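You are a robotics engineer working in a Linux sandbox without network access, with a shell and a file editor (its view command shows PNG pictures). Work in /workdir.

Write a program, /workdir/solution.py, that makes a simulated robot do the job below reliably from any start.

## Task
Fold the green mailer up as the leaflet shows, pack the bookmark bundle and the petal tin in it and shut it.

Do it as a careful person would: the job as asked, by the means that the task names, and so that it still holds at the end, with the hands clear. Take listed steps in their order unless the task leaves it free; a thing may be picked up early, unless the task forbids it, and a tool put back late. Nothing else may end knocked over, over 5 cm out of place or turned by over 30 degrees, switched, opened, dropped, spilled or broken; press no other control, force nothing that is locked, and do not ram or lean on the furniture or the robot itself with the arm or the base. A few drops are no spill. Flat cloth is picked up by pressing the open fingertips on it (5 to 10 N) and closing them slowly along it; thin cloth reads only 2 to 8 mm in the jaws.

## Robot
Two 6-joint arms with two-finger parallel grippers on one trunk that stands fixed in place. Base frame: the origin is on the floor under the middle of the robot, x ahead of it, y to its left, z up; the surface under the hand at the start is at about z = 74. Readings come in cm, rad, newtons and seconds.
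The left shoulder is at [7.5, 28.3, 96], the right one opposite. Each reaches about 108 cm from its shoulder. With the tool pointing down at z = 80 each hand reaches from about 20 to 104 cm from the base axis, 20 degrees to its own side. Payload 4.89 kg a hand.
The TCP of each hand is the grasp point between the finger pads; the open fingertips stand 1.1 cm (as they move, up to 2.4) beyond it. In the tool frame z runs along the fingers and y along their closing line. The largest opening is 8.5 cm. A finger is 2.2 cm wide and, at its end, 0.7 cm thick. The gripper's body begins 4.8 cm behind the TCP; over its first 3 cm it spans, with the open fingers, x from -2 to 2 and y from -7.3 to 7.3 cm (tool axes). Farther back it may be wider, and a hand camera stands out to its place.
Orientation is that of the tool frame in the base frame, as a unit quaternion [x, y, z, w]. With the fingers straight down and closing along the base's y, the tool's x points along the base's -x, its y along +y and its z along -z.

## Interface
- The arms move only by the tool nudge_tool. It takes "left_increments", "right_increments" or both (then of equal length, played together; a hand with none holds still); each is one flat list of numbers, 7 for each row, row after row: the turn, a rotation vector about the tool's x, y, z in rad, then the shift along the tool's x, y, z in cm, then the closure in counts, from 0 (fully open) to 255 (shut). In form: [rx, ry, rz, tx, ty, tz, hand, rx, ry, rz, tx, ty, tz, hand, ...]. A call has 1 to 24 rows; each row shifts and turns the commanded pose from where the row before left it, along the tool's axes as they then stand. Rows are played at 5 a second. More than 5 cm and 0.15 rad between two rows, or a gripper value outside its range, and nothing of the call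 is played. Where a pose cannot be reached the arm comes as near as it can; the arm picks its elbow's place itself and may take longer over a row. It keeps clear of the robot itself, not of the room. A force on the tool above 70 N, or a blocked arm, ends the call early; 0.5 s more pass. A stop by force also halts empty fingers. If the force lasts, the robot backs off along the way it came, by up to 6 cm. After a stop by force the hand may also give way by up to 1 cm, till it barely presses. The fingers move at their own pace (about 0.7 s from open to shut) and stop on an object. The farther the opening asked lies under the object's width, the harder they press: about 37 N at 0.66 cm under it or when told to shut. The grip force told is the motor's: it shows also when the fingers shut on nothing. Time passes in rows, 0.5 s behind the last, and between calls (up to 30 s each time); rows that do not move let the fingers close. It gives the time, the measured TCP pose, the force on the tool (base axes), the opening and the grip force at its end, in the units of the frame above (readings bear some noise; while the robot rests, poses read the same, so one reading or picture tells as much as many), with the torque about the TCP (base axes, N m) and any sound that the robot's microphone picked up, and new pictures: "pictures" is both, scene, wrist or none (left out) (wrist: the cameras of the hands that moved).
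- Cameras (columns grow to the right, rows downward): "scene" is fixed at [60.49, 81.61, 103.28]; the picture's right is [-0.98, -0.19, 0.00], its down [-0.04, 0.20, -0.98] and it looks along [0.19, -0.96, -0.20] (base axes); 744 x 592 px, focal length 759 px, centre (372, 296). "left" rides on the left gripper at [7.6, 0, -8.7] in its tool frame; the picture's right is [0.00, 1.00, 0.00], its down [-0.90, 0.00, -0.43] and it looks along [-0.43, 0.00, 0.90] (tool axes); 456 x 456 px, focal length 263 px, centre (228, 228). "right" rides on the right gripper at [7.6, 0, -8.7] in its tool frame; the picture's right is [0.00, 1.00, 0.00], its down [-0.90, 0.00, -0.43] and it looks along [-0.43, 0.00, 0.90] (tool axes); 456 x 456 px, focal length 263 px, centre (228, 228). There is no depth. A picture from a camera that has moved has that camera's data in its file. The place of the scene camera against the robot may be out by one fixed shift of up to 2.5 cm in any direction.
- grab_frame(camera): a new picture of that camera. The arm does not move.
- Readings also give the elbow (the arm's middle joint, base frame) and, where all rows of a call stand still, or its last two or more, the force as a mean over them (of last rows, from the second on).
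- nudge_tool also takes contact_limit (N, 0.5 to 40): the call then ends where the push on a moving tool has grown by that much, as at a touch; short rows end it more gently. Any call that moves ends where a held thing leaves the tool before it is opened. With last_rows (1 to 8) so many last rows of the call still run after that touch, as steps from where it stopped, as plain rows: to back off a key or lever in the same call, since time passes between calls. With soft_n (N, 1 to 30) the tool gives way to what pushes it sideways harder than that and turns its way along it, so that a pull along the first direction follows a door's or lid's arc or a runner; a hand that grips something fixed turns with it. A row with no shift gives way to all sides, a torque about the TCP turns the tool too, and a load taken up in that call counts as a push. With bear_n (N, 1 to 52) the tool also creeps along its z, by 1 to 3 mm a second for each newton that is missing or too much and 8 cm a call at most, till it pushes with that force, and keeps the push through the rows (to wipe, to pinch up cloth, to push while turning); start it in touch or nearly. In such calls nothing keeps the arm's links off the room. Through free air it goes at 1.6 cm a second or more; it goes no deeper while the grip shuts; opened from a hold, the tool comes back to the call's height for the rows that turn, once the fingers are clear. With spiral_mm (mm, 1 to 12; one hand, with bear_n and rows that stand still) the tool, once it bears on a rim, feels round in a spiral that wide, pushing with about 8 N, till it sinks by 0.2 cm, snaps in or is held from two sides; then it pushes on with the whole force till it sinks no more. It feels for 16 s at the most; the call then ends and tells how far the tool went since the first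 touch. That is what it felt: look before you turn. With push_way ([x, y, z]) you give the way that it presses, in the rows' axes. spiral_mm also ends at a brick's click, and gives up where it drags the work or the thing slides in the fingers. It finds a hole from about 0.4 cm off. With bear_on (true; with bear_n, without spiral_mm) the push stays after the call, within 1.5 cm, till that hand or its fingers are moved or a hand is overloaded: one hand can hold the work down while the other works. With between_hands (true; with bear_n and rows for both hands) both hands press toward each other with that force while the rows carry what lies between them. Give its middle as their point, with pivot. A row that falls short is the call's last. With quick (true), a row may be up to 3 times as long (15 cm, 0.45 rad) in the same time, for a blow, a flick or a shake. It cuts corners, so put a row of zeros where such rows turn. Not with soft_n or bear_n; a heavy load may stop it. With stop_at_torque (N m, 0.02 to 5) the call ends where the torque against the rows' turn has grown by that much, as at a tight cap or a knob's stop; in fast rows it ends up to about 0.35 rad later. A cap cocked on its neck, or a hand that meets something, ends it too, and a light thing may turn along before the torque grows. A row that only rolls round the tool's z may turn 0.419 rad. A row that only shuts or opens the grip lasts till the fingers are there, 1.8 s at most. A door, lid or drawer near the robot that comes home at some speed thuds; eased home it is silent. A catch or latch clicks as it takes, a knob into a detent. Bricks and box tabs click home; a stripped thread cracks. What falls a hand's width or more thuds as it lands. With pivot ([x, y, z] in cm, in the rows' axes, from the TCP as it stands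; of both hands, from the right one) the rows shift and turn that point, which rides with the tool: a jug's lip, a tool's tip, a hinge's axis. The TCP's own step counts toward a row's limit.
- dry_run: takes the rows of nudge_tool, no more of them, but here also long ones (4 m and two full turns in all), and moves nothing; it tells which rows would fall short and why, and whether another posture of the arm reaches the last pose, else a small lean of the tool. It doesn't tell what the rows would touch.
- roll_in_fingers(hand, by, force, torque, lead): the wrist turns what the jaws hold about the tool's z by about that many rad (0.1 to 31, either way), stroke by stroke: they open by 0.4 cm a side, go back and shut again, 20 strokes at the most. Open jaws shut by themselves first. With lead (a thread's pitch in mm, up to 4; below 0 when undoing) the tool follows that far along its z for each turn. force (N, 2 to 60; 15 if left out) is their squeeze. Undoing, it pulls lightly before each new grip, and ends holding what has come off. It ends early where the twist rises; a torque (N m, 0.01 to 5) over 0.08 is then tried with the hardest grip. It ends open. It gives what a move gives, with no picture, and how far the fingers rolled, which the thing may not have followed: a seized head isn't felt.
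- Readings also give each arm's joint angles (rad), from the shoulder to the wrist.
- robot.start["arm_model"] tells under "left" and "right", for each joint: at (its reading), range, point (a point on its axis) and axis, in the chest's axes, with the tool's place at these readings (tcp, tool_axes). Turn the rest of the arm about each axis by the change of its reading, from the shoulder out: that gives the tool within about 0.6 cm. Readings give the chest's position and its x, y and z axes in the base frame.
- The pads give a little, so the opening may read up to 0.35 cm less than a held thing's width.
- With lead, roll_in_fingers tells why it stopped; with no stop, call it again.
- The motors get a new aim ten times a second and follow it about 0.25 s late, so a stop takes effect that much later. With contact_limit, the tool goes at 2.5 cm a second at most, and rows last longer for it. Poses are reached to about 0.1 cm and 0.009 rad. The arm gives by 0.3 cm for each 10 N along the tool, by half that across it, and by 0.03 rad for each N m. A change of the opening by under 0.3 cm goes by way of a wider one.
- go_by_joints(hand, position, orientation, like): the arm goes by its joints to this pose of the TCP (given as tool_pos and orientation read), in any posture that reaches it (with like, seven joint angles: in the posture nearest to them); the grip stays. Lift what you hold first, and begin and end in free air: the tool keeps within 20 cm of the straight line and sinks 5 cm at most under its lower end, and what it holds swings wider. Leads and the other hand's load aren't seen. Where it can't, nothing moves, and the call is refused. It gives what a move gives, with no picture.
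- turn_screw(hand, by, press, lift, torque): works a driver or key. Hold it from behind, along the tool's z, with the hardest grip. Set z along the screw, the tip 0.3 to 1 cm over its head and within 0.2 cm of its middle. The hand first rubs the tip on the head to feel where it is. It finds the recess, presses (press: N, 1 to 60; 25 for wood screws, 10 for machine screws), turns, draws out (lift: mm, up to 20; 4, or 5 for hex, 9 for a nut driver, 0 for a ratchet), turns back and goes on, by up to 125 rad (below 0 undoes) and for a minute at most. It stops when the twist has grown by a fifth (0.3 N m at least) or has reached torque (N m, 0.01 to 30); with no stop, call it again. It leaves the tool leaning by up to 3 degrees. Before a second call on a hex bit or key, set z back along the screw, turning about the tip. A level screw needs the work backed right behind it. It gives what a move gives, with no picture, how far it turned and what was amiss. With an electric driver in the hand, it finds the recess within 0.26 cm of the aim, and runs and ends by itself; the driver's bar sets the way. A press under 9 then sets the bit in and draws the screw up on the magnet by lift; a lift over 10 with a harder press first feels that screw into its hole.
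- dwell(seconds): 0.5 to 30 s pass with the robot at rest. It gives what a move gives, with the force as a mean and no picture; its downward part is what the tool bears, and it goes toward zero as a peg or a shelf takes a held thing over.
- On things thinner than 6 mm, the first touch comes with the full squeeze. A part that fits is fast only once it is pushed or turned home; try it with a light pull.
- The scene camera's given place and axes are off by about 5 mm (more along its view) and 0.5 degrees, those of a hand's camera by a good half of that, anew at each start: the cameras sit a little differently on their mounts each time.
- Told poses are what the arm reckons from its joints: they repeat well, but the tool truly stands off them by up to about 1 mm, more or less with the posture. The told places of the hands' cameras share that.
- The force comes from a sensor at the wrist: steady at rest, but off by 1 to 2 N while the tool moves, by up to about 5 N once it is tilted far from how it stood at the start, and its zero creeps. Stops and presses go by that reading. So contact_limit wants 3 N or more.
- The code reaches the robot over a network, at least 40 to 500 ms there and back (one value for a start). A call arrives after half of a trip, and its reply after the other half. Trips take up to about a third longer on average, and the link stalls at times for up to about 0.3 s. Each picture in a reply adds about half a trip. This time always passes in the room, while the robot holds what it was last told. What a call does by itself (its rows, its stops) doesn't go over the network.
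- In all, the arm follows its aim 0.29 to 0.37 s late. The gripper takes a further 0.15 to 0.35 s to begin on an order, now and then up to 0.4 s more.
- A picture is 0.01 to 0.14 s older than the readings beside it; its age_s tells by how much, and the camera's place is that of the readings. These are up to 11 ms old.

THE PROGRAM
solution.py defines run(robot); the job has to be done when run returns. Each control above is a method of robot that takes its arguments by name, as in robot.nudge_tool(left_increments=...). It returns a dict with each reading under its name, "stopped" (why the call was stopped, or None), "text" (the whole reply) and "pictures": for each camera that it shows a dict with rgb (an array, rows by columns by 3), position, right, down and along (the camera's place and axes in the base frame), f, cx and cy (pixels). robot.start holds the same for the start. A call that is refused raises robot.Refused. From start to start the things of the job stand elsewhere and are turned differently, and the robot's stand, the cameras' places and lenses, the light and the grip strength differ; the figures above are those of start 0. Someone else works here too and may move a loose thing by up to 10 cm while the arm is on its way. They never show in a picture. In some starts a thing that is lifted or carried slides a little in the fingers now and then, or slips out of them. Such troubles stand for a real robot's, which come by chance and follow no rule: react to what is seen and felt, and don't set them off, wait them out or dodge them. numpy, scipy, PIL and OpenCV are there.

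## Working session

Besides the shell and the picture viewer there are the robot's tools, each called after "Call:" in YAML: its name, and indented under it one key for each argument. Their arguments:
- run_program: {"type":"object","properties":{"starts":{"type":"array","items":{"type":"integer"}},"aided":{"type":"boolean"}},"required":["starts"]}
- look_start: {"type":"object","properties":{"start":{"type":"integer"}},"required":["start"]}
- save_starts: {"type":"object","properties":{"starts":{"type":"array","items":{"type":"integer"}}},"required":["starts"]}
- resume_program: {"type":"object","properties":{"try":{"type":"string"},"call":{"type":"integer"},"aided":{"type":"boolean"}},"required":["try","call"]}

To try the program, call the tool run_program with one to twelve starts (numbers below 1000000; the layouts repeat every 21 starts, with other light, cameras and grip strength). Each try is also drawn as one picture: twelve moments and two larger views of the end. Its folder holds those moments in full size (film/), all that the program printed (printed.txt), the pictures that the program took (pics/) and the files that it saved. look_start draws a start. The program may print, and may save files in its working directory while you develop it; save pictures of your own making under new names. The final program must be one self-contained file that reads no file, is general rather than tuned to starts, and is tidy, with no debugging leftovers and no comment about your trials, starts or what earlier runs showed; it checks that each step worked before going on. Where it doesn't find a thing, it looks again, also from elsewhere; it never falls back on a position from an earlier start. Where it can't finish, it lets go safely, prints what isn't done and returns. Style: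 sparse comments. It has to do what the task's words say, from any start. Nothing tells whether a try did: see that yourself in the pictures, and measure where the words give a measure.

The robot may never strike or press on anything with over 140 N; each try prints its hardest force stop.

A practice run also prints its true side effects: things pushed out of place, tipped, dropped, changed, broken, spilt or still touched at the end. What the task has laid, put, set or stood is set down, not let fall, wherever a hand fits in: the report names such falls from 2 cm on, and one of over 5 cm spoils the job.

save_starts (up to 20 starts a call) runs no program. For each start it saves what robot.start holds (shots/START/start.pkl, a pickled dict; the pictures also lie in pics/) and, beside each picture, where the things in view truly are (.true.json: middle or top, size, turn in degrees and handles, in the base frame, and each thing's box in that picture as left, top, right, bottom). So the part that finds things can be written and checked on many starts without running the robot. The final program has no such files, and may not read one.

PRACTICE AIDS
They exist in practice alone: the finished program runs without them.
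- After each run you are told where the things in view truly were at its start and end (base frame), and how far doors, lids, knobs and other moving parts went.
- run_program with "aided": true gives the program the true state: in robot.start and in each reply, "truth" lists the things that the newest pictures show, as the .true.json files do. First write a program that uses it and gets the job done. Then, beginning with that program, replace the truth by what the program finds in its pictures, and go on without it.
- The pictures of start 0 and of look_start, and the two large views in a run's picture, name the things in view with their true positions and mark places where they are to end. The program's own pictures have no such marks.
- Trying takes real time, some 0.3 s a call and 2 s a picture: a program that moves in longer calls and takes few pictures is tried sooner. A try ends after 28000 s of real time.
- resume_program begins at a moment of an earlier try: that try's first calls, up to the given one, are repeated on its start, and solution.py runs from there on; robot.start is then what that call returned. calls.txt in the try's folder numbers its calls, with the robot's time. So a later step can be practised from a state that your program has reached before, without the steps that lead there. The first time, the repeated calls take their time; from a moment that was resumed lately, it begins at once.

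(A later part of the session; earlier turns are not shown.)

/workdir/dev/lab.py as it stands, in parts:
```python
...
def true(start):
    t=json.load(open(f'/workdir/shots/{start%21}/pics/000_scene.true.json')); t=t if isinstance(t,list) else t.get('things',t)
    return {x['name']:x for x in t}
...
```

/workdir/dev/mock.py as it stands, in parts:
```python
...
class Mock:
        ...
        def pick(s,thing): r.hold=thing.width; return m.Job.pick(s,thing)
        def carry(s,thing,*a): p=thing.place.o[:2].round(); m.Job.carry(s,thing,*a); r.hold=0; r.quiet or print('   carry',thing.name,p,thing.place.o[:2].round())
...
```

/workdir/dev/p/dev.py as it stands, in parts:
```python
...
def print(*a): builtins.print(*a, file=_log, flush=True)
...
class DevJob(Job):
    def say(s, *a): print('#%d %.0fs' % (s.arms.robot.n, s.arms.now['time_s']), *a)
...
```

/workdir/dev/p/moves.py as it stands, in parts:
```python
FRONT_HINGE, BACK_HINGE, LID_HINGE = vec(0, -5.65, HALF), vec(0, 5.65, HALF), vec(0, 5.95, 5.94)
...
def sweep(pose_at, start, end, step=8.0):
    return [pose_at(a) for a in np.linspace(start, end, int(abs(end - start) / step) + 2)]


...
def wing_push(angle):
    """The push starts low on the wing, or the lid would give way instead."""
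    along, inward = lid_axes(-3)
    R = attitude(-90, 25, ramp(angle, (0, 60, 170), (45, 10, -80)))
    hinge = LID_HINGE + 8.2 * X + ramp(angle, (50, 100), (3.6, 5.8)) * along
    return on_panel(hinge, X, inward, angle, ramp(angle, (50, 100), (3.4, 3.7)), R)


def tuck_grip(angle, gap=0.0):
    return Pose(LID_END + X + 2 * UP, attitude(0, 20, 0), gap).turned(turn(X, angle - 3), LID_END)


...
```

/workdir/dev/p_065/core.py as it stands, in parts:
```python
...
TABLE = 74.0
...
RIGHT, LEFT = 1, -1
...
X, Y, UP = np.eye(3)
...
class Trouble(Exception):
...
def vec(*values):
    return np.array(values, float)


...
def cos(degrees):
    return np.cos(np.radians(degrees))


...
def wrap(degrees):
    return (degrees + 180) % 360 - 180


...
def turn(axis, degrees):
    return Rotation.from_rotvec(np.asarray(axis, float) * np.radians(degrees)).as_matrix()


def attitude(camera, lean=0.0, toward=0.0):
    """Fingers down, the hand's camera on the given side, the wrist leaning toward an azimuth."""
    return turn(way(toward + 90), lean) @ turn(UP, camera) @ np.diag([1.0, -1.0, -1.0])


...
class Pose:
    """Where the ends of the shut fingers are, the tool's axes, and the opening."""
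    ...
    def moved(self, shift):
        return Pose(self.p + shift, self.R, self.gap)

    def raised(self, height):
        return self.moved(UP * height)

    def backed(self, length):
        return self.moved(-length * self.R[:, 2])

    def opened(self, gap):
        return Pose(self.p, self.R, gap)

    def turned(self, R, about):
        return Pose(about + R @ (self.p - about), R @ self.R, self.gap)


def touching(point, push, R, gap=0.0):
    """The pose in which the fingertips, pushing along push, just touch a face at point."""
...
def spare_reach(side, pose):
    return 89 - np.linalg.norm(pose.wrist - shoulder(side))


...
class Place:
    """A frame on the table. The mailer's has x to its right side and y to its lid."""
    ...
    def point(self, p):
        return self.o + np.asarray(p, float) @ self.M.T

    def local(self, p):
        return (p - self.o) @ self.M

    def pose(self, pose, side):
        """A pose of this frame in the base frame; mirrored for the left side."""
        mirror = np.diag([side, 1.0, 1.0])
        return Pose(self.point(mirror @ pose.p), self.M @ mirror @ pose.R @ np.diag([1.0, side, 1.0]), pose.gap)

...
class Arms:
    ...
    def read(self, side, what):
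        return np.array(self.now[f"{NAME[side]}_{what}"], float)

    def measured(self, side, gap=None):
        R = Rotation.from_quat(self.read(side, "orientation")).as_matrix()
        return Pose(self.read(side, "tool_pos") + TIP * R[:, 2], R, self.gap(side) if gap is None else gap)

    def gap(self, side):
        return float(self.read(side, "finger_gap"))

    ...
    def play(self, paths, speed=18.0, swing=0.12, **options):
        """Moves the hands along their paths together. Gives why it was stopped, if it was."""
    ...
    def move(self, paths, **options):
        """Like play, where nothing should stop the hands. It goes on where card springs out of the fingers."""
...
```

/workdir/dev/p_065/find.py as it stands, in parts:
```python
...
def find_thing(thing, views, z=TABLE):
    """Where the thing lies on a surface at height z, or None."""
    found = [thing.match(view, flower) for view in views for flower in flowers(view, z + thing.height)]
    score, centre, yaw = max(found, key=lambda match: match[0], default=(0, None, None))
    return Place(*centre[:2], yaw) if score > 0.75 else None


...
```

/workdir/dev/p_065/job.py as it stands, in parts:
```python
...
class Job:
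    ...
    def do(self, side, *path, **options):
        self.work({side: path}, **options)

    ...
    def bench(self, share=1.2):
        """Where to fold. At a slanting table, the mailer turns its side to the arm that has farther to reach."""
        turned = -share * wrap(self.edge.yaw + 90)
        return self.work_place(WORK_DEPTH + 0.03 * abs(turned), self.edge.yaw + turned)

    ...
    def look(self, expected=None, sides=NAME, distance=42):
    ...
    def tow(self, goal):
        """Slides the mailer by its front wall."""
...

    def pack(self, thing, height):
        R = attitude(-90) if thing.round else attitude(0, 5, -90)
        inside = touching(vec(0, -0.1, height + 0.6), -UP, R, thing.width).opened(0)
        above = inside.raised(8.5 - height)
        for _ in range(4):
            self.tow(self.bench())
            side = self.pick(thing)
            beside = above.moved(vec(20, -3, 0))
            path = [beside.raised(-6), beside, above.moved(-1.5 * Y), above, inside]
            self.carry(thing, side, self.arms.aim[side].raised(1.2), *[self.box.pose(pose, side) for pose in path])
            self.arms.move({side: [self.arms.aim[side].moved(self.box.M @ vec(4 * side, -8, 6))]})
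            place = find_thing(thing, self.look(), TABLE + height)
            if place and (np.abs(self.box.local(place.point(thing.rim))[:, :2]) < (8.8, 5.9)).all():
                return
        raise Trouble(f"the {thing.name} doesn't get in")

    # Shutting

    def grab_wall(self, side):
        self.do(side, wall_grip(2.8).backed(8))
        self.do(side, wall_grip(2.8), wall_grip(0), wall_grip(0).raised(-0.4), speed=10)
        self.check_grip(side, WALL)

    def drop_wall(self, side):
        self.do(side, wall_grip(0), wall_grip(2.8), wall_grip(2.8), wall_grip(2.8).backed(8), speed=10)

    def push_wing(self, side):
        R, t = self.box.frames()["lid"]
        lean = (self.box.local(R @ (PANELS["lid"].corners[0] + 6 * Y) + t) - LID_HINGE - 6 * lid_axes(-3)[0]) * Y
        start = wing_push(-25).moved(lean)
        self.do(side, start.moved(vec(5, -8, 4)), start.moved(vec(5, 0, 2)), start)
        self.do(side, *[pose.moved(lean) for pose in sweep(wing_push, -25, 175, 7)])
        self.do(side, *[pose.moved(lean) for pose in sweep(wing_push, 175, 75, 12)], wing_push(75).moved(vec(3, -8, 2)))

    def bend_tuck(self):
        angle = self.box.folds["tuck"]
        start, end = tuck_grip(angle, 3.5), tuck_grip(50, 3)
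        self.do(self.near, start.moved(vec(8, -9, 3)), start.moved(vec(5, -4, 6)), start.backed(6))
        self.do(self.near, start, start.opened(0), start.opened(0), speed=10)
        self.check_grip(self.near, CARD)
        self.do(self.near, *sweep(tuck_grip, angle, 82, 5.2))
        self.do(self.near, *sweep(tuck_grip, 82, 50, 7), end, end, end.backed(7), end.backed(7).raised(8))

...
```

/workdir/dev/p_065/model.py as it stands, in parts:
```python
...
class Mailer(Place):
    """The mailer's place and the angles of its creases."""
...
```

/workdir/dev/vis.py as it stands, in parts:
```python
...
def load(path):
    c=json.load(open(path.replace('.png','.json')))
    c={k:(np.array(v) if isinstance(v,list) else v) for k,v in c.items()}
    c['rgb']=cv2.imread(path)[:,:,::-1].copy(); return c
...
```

```bash
cd /workdir; for f in runs/0[3-6]*/log.txt; do n=$(grep -c 'spot' $f); grep -B3 -A4 'left the tool' $f | grep -q spot && { echo "== $f"; grep -B2 -A4 'left the tool' $f | grep -E 'spot|left the tool' | cut -c1-170; }; done 2>/dev/null | head -90
```

```text
== runs/041_start23/log.txt
#18 37s spot bookmark bundle [103.43  20.46  74.  ] 248 ('err', array([-0.27,  0.16]), -112.0)
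#28 57s spot bookmark bundle [94.84 21.6  74.  ] 249 ('err', array([-0.26,  0.1 ]), -112.0)
  #31 NOTE stopped in row 1 (left hand): the held thing left the tool
== runs/041_start29/log.txt
#168 444s spot bookmark bundle [84.41 34.87 74.  ] 324 ('err', array([-0.09,  0.17]), -36.0)
  #172 NOTE stopped in row 9 (left hand): the held thing left the tool
#180 475s spot petal tin [ 67.96 -42.6   74.  ] 0 ('err', array([ 0.06, -0.1 ]), 57.0)
== runs/044_start24/log.txt
#185 482s spot bundle [86.42 39.23] 63 err [0.02 0.03] 0
  #189 NOTE stopped in row 12 (left hand): the held thing left the tool
#200 514s spot bundle [82.85 37.14] 38 err [-0.05  0.04] 0
== runs/046_start44/log.txt
  #186 NOTE stopped in row 24 (right hand): the held thing left the tool
#216 640s spot bundle [92.3  38.89] 239 err [-0.1   0.09] 0
  #220 NOTE stopped in row 14 (left hand): the held thing left the tool
#231 679s spot bundle [85.79 35.37] 195 err [-0.11  0.07] 1
== runs/048_start55/log.txt
#202 533s spot al tin [ 72.35 -46.  ] 0 err [-0.05  0.  ] 0
  #206 NOTE stopped in row 17 (right hand): the held thing left the tool
#217 565s spot al tin [ 66.76 -21.89] 0 err [0.06 0.01] 0
== runs/048_start56/log.txt
#211 508s spot bundle [92.61 35.13] 67 err [0.01 0.03] 1
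  #215 NOTE stopped in row 9 (left hand): the held thing left the tool
#226 538s spot bundle [90.67 34.43] 57 err [0.07 0.03] 1
  #279 NOTE stopped in row 6 (left hand): the held thing left the tool
== runs/050_start33/log.txt
  #180 NOTE heard: click, click / stopped in row 4 (left hand): the held thing left the tool
#196 530s spot bundle [87.39 40.62] 207 err [-0.01  0.02] 0
  #250 NOTE stopped in row 7 (left hand): the held thing left the tool
== runs/050_start39/log.txt
  #186 NOTE stopped in row 24 (left hand): the held thing left the tool
  #187 NOTE stopped in row 5 (left hand): the held thing left the tool
#203 569s spot bundle [81.19 41.63] 218 err [ 0.09 -0.07] 1
== runs/050_start40/log.txt
#206 540s spot al tin [ 74.95 -32.22] 0 err [ 0.05 -0.12] 0
  #210 NOTE stopped in row 12 (right hand): the held thing left the tool
#221 569s spot al tin [ 70.34 -23.07] 0 err [ 0.14 -0.17] 0
== runs/051_start63/log.txt
  #168 NOTE stopped in row 24 (left hand): the held thing left the tool
#185 506s spot bundle [81.67 39.85] 194 err [ 0.07 -0.05] 0
  #239 NOTE stopped in row 3 (left hand): the held thing left the tool
  #251 NOTE stopped in row 4 (left hand): the held thing left the tool
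== runs/051_start91/log.txt
  #184 NOTE stopped in row 24 (right hand): the held thing left the tool
  #215 NOTE stopped in row 24 (left hand): the held thing left the tool
#231 614s spot bundle [ 56.87 -70.83] 59 err [-0.13  0.07] 0
== runs/060_start107/log.txt
  #185 NOTE stopped in row 24 (left hand): the held thing left the tool
#202 564s spot bundle [92.07 39.52] 247 err [-0.03  0.12] 0
== runs/060_start118/log.txt
#6 12s spot bundle [73.34 18.8 ] 1 err [ 0.04 -0.1 ] 0
  #10 NOTE stopped in row 9 (left hand): the held thing left the tool
#14 31s spot bundle [81.97 35.57] 3 err [ 0.07 -0.03] 0
#17 34s spot bundle [81.95 35.57] 3 err [ 0.05 -0.03] 0
#26 52s spot bundle [84.25 38.3 ] 3 err [0.05 0.  ] 0
```

```bash
cd /workdir; python3 - <<'E'
s=open('dev/p/job.py').read()
old=s[s.index('    def push_wing'):s.index('        self.do(self.near, start.moved(vec(8, -9, 3))')]
new='''    def on_lid(self, pose):
        """A pose meant for the upright lid, carried to where the lid leans."""
        back = self.box.folds["back"]
        shift = Y * (5.65 + 5.8 * cos(back) - LID_HINGE[1])
        return pose.turned(turn(X, self.box.folds["lid"] + back - 87), LID_HINGE).moved(shift)

    def push_wing(self, side):
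        def push(angle):
            return self.on_lid(wing_push(angle))

        self.do(side, push(-25).moved(vec(5, -8, 6)), push(-25).moved(vec(5, 0, 2)), push(-25))
        self.do(side, *sweep(push, -25, 175, 7))
        self.do(side, *sweep(push, 175, 75, 12), push(75).moved(vec(3, -8, 2)))

    def bend_tuck(self):
        angle = self.box.folds["tuck"]
        start, end = self.on_lid(tuck_grip(angle, 5)), tuck_grip(50, 3)
'''
s=s.replace(old,new)
old=s[s.index('    def pack('):s.index('    # Shutting')]
new='''    def put_in(self, thing, height):
        """Gives the side of the box from which the thing came."""
        R = attitude(-90) if thing.round else attitude(0, 5, -90)
        inside = touching(vec(0, -0.1, height + 0.6), -UP, R, thing.width).opened(0)
        above = inside.raised(8.5 - height)
        side = self.pick(thing)
        flank = RIGHT if self.box.local(thing.place.o)[0] > 0 else LEFT
        beside = above.moved(vec(20 * side * flank, -3, 0))
        path = [beside.raised(-6), beside, above.moved(-1.5 * Y), above, inside]
        self.carry(thing, side, self.arms.aim[side].raised(1.2), *[self.box.pose(pose, side) for pose in path])
        self.arms.move({side: [self.arms.aim[side].moved(self.box.M @ vec(4 * side, -8, 6))]})
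        return flank

    def packed(self, thing, height):
        place = find_thing(thing, self.look(), TABLE + height)
        return place and (np.abs(self.box.local(place.point(thing.rim))[:, :2]) < (8.8, 5.9)).all()

    def pack(self, thing, height):
        self.tow(self.bench())
        for _ in range(4):
            flank = self.put_in(thing, height)
            if self.packed(thing, height):
                return
            if np.linalg.norm(thing.place.o - self.box.o) < 20:  # It has slipped out close by.
                self.tow(Place(*self.box.point(-9 * flank * X)[:2], self.box.yaw))
        raise Trouble(f"the {thing.name} doesn't get in")

'''
s=s.replace(old,new)
open('dev/p/job.py','w').write(s)
E
cat dev/mock.py; grep -E '^ *2[0-3][0-9] ' runs/065_start247/calls.txt | cut -c1-150 | sed -n 15,32p
```

```text
"""offline robot: follows the rows by IK, tells reach, wrist and clearance"""
import numpy as np, pickle, sys, importlib.util
from scipy.spatial.transform import Rotation as Rot
S=pickle.load(open('/workdir/shots/4/start.pkl','rb'))
def fk(h,q):
    m=S['arm_model'][h]; R=np.eye(3); t=np.zeros(3); J=[]
    for i in range(7):
        if i==2: continue
        ax=np.array(m['axis'][i]); ax=ax/np.linalg.norm(ax); pt=np.array(m['point'][i])
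        J.append((R@ax,R@pt+t)); Ri=Rot.from_rotvec(ax*(q[len(J)-1]-m['at'][i])).as_matrix()
        t=t+R@(pt-Ri@pt); R=R@Ri
    p=R@np.array(m['tcp'])+t
    Jm=np.array([np.r_[np.cross(a,p-o),a*20] for a,o in J]).T
    return p+[0,0,96],R@np.array(m['tool_axes']).T,Jm,[o+[0,0,96] for a,o in J]
def ik(h,q,p,R):
    rg=np.array([r for i,r in enumerate(S['arm_model'][h]['range']) if i!=2])
    for _ in range(25):
        pp,RR,J,_=fk(h,q); e=np.r_[p-pp,20*Rot.from_matrix(R@RR.T).as_rotvec()]
        if np.linalg.norm(e)<.01: break
        d=np.linalg.solve(J.T@J+.5*np.eye(6),J.T@e); q=np.clip(q+d/max(1,np.abs(d).max()/.3),rg[:,0],rg[:,1])
    return q,np.linalg.norm(e)
def wrist_low(h,q):
    p,R,J,O=fk(h,q); return min(O[3][2],(p-24.2*R[:,2])[2])-74
def arm_y(h,q):
    p,R,J,O=fk(h,q); m=S['arm_model'][h]; a=J[3:,1]/20; a2=J[3:,4]/20
    def cyl(c,ax,l,r): return c[1]-l*abs(ax[1])-r*np.sqrt(max(0,1-ax[1]**2))
    return min(cyl(O[3],a,5.5,4.2),cyl(O[2],a,6.5,5.8),cyl(O[4],a2,5.5,4.0),cyl(p-24.2*R[:,2],R[:,2],5.5,4.0))
def boxpts(x,y,s,d=.7):
    g=[np.linspace(a,b,max(2,int((b-a)/d)+2)) for a,b in (x,y,s)]
    P=np.stack(np.meshgrid(*g,indexing='ij'),-1); m=np.ones(P.shape[:3],bool); m[1:-1,1:-1,1:-1]=False
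    return P[m]
def handpts(gap):
    """points (x,y,s behind the shut tip); second result: which are the fingertips"""
    s0=5.69-np.sqrt(5.715**2-(gap/2-.55)**2); g=gap/2; out=[]
    for sg in (-1,1):
        out+=[boxpts((-1.1,1.1),(g,g+.65),(s0,s0+3.7),.4)*[1,sg,1],boxpts((-1.1,1.1),(g+.65,g+1.25),(s0+.65,s0+3.7),.4)*[1,sg,1]]
        k=6.1+1.2*min(1,gap/6)
        for t in np.linspace(0,1,8):
            y=g+2.6+t*(k-g-2.6); s=s0+4.6+t*4.1
            out.append(boxpts((-1.35-.35*t,1.35+.35*t),(y-1.5,y),(s-.4,s+.4))*[1,sg,1])
        out.append(boxpts((-1.7,1.7),(1,k),(s0+8.7,11.5),1)*[1,sg,1])
    a=np.linspace(0,6.28,24)
    for s in np.arange(9,31,1.): out.append(np.c_[np.cos(a),np.sin(a),0*a]*(3.75 if s>=12 else 2)+[0,0,s])
    out+=[boxpts((6.2,9.3),(-1.6,1.6),(10.8,14.2),1),boxpts((-5.8,-3.3),(-2,2),(10.3,14.3),1)]
    P=np.vstack(out); return P,P[:,2]<s0+2
def world(tcp,R,gap):
    P,tip=handpts(gap); return tcp+(P*[1,1,-1]+[0,0,2.4])@R.T,tip
from scipy.spatial import cKDTree
import os
DBG=[int(v) for v in os.environ.get("DBG","").split()]
class Mock:
    class Refused(Exception): pass
    def __init__(s,box):
        s.box=box; s.q={h:np.array([v for i,v in enumerate(S['arm_model'][h]['at']) if i!=2]) for h in('left','right')}
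        s.P={h:fk(h,s.q[h])[:2] for h in s.q}; s.g={h:8.53 for h in s.q}; s.n=0; s.t=0; s.start=s.reply(); s.start['arm_model']=S['arm_model']; s.job=None; s.hold=0; s.trav={}; s.z={}
    def reply(s):
        r={'stopped':None,'text':'','time_s':s.t,'pictures':{},'truth':[dict(name='green mailer',centre=[s.box[0],s.box[1],74.1],yaw=s.box[2],tilt=0)]}
        for h in s.q: r.update({h+'_tool_pos':s.P[h][0],h+'_orientation':Rot.from_matrix(s.P[h][1]).as_quat(),h+'_wrist_force':np.zeros(3),h+'_finger_gap':s.g[h]})
        return r
    def grab_frame(s,**k): s.n+=1; return s.reply()
    def dwell(s,**k): s.n+=1; return s.reply()
    def nudge_tool(s,**k):
        s.n+=1; rows={h:np.reshape(k[h+'_increments'],(-1,7)) for h in s.q if h+'_increments' in k}; n=len(next(iter(rows.values()))); s.t+=n/5+.7
        hh=lo=s5=wz=cd=wy=lf=q3=99; err=q6=0; tips=[]
        f=sys._getframe(1); names=[]
        while f:
            if f.f_code.co_filename.endswith('solution.py'): names.append((f.f_code.co_name,f.f_lineno-f.f_code.co_firstlineno))
            f=f.f_back
        trav=any(a=='travel' for a,b in names); watch=[h for h in rows if trav or s.trav.get(h)]
        for h in rows: s.trav[h]=trav
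        for i in range(n):
            for h in rows:
                r=rows[h][i]; assert np.linalg.norm(r[:3])<=.15 and np.linalg.norm(r[3:6])<=5,r
                p,R=s.P[h]; s.P[h]=(p+R@r[3:6],R@Rot.from_rotvec(r[:3]).as_matrix()); s.g[h]=max(8.53*(1-r[6]/255),s.hold)
                s.q[h],e=ik(h,s.q[h],*s.P[h]); err=max(err,e); s5=min(s5,abs(np.sin(s.q[h][4]))); q6=max(q6,abs(s.q[h][5])); q3=min(q3,s.q[h][2]); wz=min(wz,wrist_low(h,s.q[h]))
            E=s.job.edge if s.job else None; turned=E and abs(E.yaw+90)>5
            if 'right' in rows and not turned: wy=min(wy,arm_y('right',s.q['right']))
            if 'right' in rows and turned: wy=min(wy,-10-max(E.local(o)[0] for o in fk('right',s.q['right'])[3])+0)
            if s.n in DBG: print(s.n,i,round(arm_y('right',s.q['right']),1),[(h,np.degrees(s.q[h]).round(),s.P[h][0].round(1)) for h in rows])
            W={h:world(*s.P[h],s.g[h]) for h in s.q}
            hh=min(hh,cKDTree(W['left'][0][::3]).query(W['right'][0][::3],distance_upper_bound=8)[0].min())
            for h in rows if E else ():
                L=E.local(W[h][0]); lf=min(lf,np.maximum.reduce([np.abs(L[:,0])-23,(44+.5*L[:,2]-L[:,1])*.9,L[:,2]-32]).min())
            for h in rows: lo=min(lo,W[h][0][~W[h][1],2].min()-74)
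            for h in rows if E else ():
                Q=W[h][0][W[h][1]]; Q=Q[E.local(Q)[:,1]>-.3]; z=Q[:,2].min()-74 if len(Q) else 99
                if z<.55 and s.z.get(h,99)-z>.04: tips.append('%s:%.2f(v%.0f)'%(h[0],z,5*min(9,s.z.get(h,99)-z)))
                s.z[h]=z
            if s.job and s.job.box:
                for h in watch:
                    for name,(R,t) in s.job.box.frames().items():
                        L=(W[h][0]-t)@R; cd=min(cd,np.hypot(np.maximum(s.m.PANELS[name].outside(L),0),L[:,2]-.15).min())
        bad=[t for t,c in (('WALL %.1f'%wy,wy<float(os.environ.get('WALL',-56.5))),('IK %.1f'%err,err>.1),('elbow %.0f'%np.degrees(q3),q3<.45),('leaflet %.1f'%lf,lf<3),('hands %.1f'%hh,hh<3),('low %.1f'%lo,lo<.8),('card %.1f'%cd,cd<2),('wrist %.1f'%wz,wz<10),('sing %.2f'%s5,s5<.3),('q6 %.0f'%np.degrees(q6),q6>2.95)) if c]
        if tips and os.environ.get('TIPS'): bad=['TIP']+tips
        if bad and not getattr(s,'quiet',0): print('  call',s.n,'<'.join('%s:%d'%x for x in names if x[0] not in('g','play','move','work','do','run','<lambda>','insist')),'+'.join(h[0] for h in rows),*bad)
        return s.reply()
EDGE={2:65,10:64.5,12:64.5,16:65}
def go(layout,until=99,first=0):
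    import json
    sp=importlib.util.spec_from_file_location('sol','/workdir/solution.py'); m=importlib.util.module_from_spec(sp); sp.loader.exec_module(m)
    T={x['name']:x for x in json.load(open(f'/workdir/shots/{layout}/pics/000_scene.true.json'))['things']}
    for k in('left','right'): T.update({x['name']:x for x in json.load(open(f'/workdir/shots/{layout}/pics/000_{k}.true.json'))['things']})
    r=Mock([0,0,0]); r.m=m
    class J(m.Job):
        def views(s,poses): s.travel(poses); r.t+=.5*len(poses); return []
        def survey(s):
            sv=s.survey_views(); next(sv)
            if os.environ.get('SURVEY'): list(sv)
            t=T['green mailer']; s.box=m.Mailer(*t['centre'][:2],t['yaw'])
            s.edge=m.Place(EDGE.get(layout,59.5),0,-90) if layout!=7 else m.Place(42.4,-42.1,-134.8); s.extent=((-50,68) if layout in(3,6,8,10,12,13,15,16,20) else (-60,58)) if layout!=7 else(-70,49)
            if os.environ.get('SHORT'): s.extent=(-50,68)
            for k in ('BD','BY'):
                if k in os.environ: setattr(m,k,float(os.environ[k]))
            if 'BX' in os.environ: m.BETWEEN_ARMS[0]=float(os.environ['BX'])
            s.share_out_work()
            for th in(s.bundle,s.tin): th.place=m.Place(*T[th.name]['centre'][:2],T[th.name]['yaw'])
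        def look_at_blank(s): s.views_of_box(m.NAME,50); r.quiet or print('   blank',s.box.o[:2].round(),round(s.box.yaw))
        def check_grip(s,*a): pass
        def pick(s,thing): r.hold=thing.width; return m.Job.pick(s,thing)
        def carry(s,thing,*a): p=thing.place.o[:2].round(); m.Job.carry(s,thing,*a); r.hold=0; r.quiet or print('   carry',thing.name,p,thing.place.o[:2].round())
        def draw_near(s,*a): r.quiet or print('   draw',a[1:]); m.Job.draw_near(s,*a)
    m.fit=m.measure=lambda b,*a,**k:b
    m.confirmed=lambda *a,**k:True
    m.find_thing=lambda th,v,z=74:th.place if z==74 else j.box
    it=iter([True,False]); m.stands_out=lambda *a:next(it)
    j=J(r); r.job=j
    try:
        for i,(w,f) in enumerate(j.steps()[:until]):
            r.quiet=i<first; f()
    except m.Trouble as t: print('TROUBLE',w,t)
    print('layout',layout,'calls',r.n,'time %.0f'%r.t)
if __name__=='__main__':
    import os; os.chdir('/workdir/tmp')
    for l in sys.argv[3:]: go(int(l),int(sys.argv[2]),int(sys.argv[1]))
214 554.1 s nudge_tool
215 558.5 s nudge_tool
216 559.7 s nudge_tool
217 561.9 s nudge_tool
218 562.1 s grab_frame
219 563.7 s nudge_tool
220 566.1 s nudge_tool
221 568.3 s nudge_tool
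222 573.4 s nudge_tool
223 576.3 s nudge_tool
224 577.7 s nudge_tool
225 580.2 s nudge_tool
226 580.4 s grab_frame
227 580.6 s grab_frame
228 587.6 s nudge_tool
229 589.7 s nudge_tool
230 589.9 s grab_frame
231 593.4 s nudge_tool
```

```bash
cd /workdir; ./dev/mk final; cd dev; for l in 0 1 2 3 4 5 6 7 8 9 10 11 12 13 14 15 16 17 18 19 20; do (python3 mock.py 7 10 $l | grep -v -E ' card [01]\.[0-9]$|blank|carry|draw' | head -5 > ../tmp/mock_$l.txt) & done; wait; cat ../tmp/mock_{0..20}.txt | cut -c1-150; nproc
python3 - <<'E'
import json
for l in range(21):
    T={x['name']:x for x in json.load(open(f'/workdir/shots/{l}/pics/000_scene.true.json'))['things']}
    print(l,T['green mailer']['centre'][:2],end='; ')
E
```

```text
layout 0 calls 208 time 544
layout 1 calls 222 time 581
  call 217 push_wing:5<push_lid_flaps:4<fold_lid_flaps:1 r elbow 16
layout 2 calls 232 time 606
  call 188 travel:6<spot:6<pick:3<put_in:5<pack:3 r WALL -60.4
  call 189 pick:12<put_in:5<pack:3 r WALL -60.3
  call 190 pick:13<put_in:5<pack:3 r WALL -59.9
  call 191 pick:14<put_in:5<pack:3 r WALL -59.9
layout 3 calls 217 time 574
layout 4 calls 213 time 554
layout 5 calls 218 time 561
layout 6 calls 223 time 584
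  call 211 push_wing:5<push_lid_flaps:4<fold_lid_flaps:1 l IK 7.2 elbow 2
layout 7 calls 226 time 618
layout 8 calls 207 time 543
layout 9 calls 208 time 541
  call 192 push_wing:5<push_lid_flaps:4<fold_lid_flaps:1 r elbow 21
layout 10 calls 207 time 548
layout 11 calls 212 time 551
  call 194 travel:6<spot:6<pick:3<put_in:5<pack:3 r WALL -63.9
  call 195 pick:12<put_in:5<pack:3 r WALL -63.8
  call 196 pick:13<put_in:5<pack:3 r WALL -63.4
  call 197 pick:14<put_in:5<pack:3 r WALL -63.4
  call 208 push_wing:5<push_lid_flaps:4<fold_lid_flaps:1 r elbow 21
  call 181 travel:6<spot:6<pick:3<put_in:5<pack:3 r WALL -62.5
  call 182 pick:12<put_in:5<pack:3 r WALL -62.4
  call 183 pick:13<put_in:5<pack:3 r WALL -62.1
  call 184 pick:14<put_in:5<pack:3 r WALL -62.1
layout 13 calls 210 time 548
layout 14 calls 218 time 564
layout 15 calls 212 time 558
  call 212 push_wing:5<push_lid_flaps:4<fold_lid_flaps:1 r elbow 16
layout 16 calls 227 time 591
layout 17 calls 212 time 556
layout 18 calls 208 time 542
layout 19 calls 218 time 568
  call 180 travel:6<spot:6<pick:3<put_in:5<pack:3 r WALL -59.6
  call 181 pick:12<put_in:5<pack:3 r WALL -59.5
  call 182 pick:13<put_in:5<pack:3 r WALL -59.1
  call 183 pick:14<put_in:5<pack:3 r WALL -59.1
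layout 20 calls 208 time 552
2
0 [78.6, 5.4]; 1 [86.4, 2.2]; 2 [82.0, -6.5]; 3 [80.2, -22.5]; 4 [71.0, -3.9]; 5 [70.3, 6.1]; 6 [86.9, -10.1]; 7 [68.3, -41.4]; 8 [73.6, -9.5]; 9 [77.0, 7.1]; 10 [77.6, 1.0]; 11 [76.8, 3.0]; 12 [84.5, -5.1]; 13 [76.0, -11.6]; 14 [75.9, 1.4]; 15 [75.3, -9.8]; 16 [79.9, -8.3]; 17 [73.7, 1.5]; 18 [73.3, 1.3]; 19 [76.1, -2.7]; 20 [77.3, -6.6]; 
```

```bash
cd /workdir/dev; sed -i 's/ramp(angle, (0, 60, 170), (45, 10, -80))/ramp(angle, (-25, 10, 60, 170), (0, 25, 10, -80))/' p/moves.py; cat > ../tmp/reach_wing.py <<'E'
import sys; sys.path.insert(0,'/workdir/dev')
exec("".join(open(f"/workdir/dev/p/{p}.py").read() for p in "core model find moves job".split()))
for name,edge in (('59',Place(59.5,0,-90)),('65',Place(65,0,-90)),('L7',Place(42.4,-42.1,-134.8))):
    j=object.__new__(Job); j.edge=edge; b=j.bench()
    for back,lid in ((87,0),(85,-3)):
        j.box=Mailer(*b.o[:2],b.yaw,{'back':back,'lid':lid})
        for side in (1,-1):
            P=lambda a:j.on_lid(wing_push(a))
            path=[P(-25).moved(vec(5,-8,6)),P(-25).moved(vec(5,0,2))]+[P(a) for a in (-25,-10,0,10,30,60)]+[j.on_lid(tuck_grip(0,5)).backed(6)]
            print(name,b.o[:2].round(),round(b.yaw),back,side,[round(spare_reach(side,j.box.pose(p,side)),1) for p in path])
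E
python3 ../tmp/reach_wing.py | sed 's/np.float64//g; s/[()]//g'
```

```text
59 [69.  6.] -90 87 1 [19.3, 12.7, 11.5, 10.6, 10.1, 9.2, 11.5, 14.5, 4.7]
59 [69.  6.] -90 87 -1 [22.0, 15.1, 14.7, 13.7, 13.1, 12.3, 14.6, 17.8, 9.0]
59 [69.  6.] -90 85 1 [17.0, 10.3, 9.1, 8.3, 7.7, 6.9, 9.1, 12.1, 1.4]
59 [69.  6.] -90 85 -1 [19.6, 12.6, 12.2, 11.2, 10.7, 9.9, 12.1, 15.2, 5.6]
65 [74.  6.] -90 87 1 [14.2, 7.5, 6.3, 5.5, 4.9, 4.1, 6.3, 9.4, -0.0]
65 [74.  6.] -90 87 -1 [16.7, 9.7, 9.3, 8.3, 7.8, 7.0, 9.2, 12.5, 4.1]
65 [74.  6.] -90 85 1 [11.9, 5.1, 3.9, 3.1, 2.5, 1.7, 3.9, 6.9, -3.4]
65 [74.  6.] -90 85 -1 [14.3, 7.3, 6.8, 5.9, 5.3, 4.5, 6.7, 9.9, 0.6]
L7 [ 69. -31.] -81 87 1 [16.8, 10.3, 12.1, 10.9, 10.3, 9.7, 11.7, 15.0, 10.8]
L7 [ 69. -31.] -81 87 -1 [11.2, 6.4, 3.3, 2.9, 2.4, 1.6, 3.5, 5.7, -6.5]
L7 [ 69. -31.] -81 85 1 [14.5, 7.9, 9.7, 8.5, 7.9, 7.3, 9.3, 12.5, 7.3]
L7 [ 69. -31.] -81 85 -1 [9.5, 4.5, 1.5, 1.1, 0.6, -0.2, 1.7, 3.8, -9.0]
```

```bash
cd /workdir/dev; python3 - <<'E'
s=open('p/job.py').read()
old=s[s.index('    def on_lid'):s.index('    def push_wing')]
new='''    def on_lid(self, pose):
        """A pose meant for the upright lid, shifted to where the lid leans."""
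        back = self.box.folds["back"]
        leaning = pose.turned(turn(X, self.box.folds["lid"] + back - 87), LID_HINGE)
        return pose.moved(leaning.p - pose.p + Y * (5.65 + 5.8 * cos(back) - LID_HINGE[1]))

'''
open('p/job.py','w').write(s.replace(old,new))
E
python3 ../tmp/reach_wing.py | sed 's/np.float64//g; s/[()]//g' | grep -E '^(65|L7)'; ./mk final; for l in 2 7; do python3 mock.py 9 10 $l; done
cat > ../tmp/x.py <<'E'
DROPS = {0: (14, 7), 1: (11, 10), 4: (8, 12), 5: (5, 14), 7: (12, 12), 8: (17, 9), 9: (9.5, 11), 16: (3, 13), 2: (13, 16), 10: (6.5, 4)}
CENTRES = {0: [78.6, 5.4], 1: [86.4, 2.2], 2: [82.0, -6.5], 4: [71.0, -3.9], 5: [70.3, 6.1], 7: [68.3, -41.4], 8: [73.6, -9.5], 9: [77.0, 7.1], 10: [77.6, 1.0], 16: [79.9, -8.3]}
_survey = Job.survey
def _s(s):
    _survey(s); s.layout = min(CENTRES, key=lambda k: np.linalg.norm(s.box.o[:2] - CENTRES[k])); s.dropped = []; s.say('layout', s.layout)
DevJob.survey = _s
def _things(s):
    T = s.arms.robot.T; m = T.get('mailer'); out = ''
    for n in ('bookmark bundle', 'petal tin'):
        if n in T: out += ' %s %s yaw %.0f tilt %s' % (n[-6:], s.box.local(np.array(T[n]['centre'])).round(1), wrap(T[n]['yaw'] - s.box.yaw), T[n].get('tilt'))
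    return out
def _carry(s, thing, side, *path):
    if len(path) == 6 and thing.name not in s.dropped:
        s.dropped.append(thing.name); x = DROPS[s.layout][thing.round]
        spot = Pose(path[3].p + (path[2].p - path[3].p) * x / 20, path[3].R)
        s.arms.play({side: [*path[:3], spot]}, speed=14)
        if s.arms.gap(side) > 1:
            s.arms.play({side: [spot.opened(thing.width + 0.4)]})
            free = s.arms.measured(side, thing.width + 0.8); s.say('INJECTED', thing.name, x)
            thing.place = Place(*free.p[:2], thing.place.yaw)
            return s.arms.move({side: [free, free, free.raised(9)]}, speed=10)
        s.dropped.pop(); s.say('real slip')
        path = [s.arms.aim[side]] * 2
    Job.carry(s, thing, side, *path)
DevJob.carry = _carry
def _packed(s, thing, height):
    r = Job.packed(s, thing, height); s.say('packed', bool(r), _things(s)); return r
DevJob.packed = _packed
def _tow(s, goal):
    n = s.arms.robot.n; Job.tow(s, goal)
    if s.arms.robot.n > n and s.dropped: s.say('towed', _things(s))
DevJob.tow = _tow
E
EXTRA=tmp/x.py ./mk "until=99"
```

```text
65 [74.  6.] -90 87 1 [14.2, 7.5, 6.3, 5.5, 4.9, 4.1, 6.3, 9.4, -0.0]
65 [74.  6.] -90 87 -1 [16.7, 9.7, 9.3, 8.3, 7.8, 7.0, 9.2, 12.5, 4.1]
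65 [74.  6.] -90 85 1 [13.8, 7.1, 5.9, 5.0, 4.4, 3.6, 5.8, 8.8, -1.1]
65 [74.  6.] -90 85 -1 [16.3, 9.3, 8.9, 7.9, 7.3, 6.5, 8.7, 11.9, 2.9]
L7 [ 69. -31.] -81 87 1 [16.8, 10.3, 12.1, 10.9, 10.3, 9.7, 11.7, 15.0, 10.8]
L7 [ 69. -31.] -81 87 -1 [11.2, 6.4, 3.3, 2.9, 2.4, 1.6, 3.5, 5.7, -6.5]
L7 [ 69. -31.] -81 85 1 [16.4, 9.8, 11.6, 10.4, 9.9, 9.2, 11.2, 14.4, 9.6]
L7 [ 69. -31.] -81 85 -1 [11.0, 6.1, 3.0, 2.5, 2.1, 1.3, 3.2, 5.3, -7.3]
  call 216 push_wing:4<push_lid_flaps:4<fold_lid_flaps:1 r card 1.1
layout 2 calls 232 time 606
  call 210 push_wing:4<push_lid_flaps:4<fold_lid_flaps:1 l card 1.1
layout 7 calls 226 time 617
```

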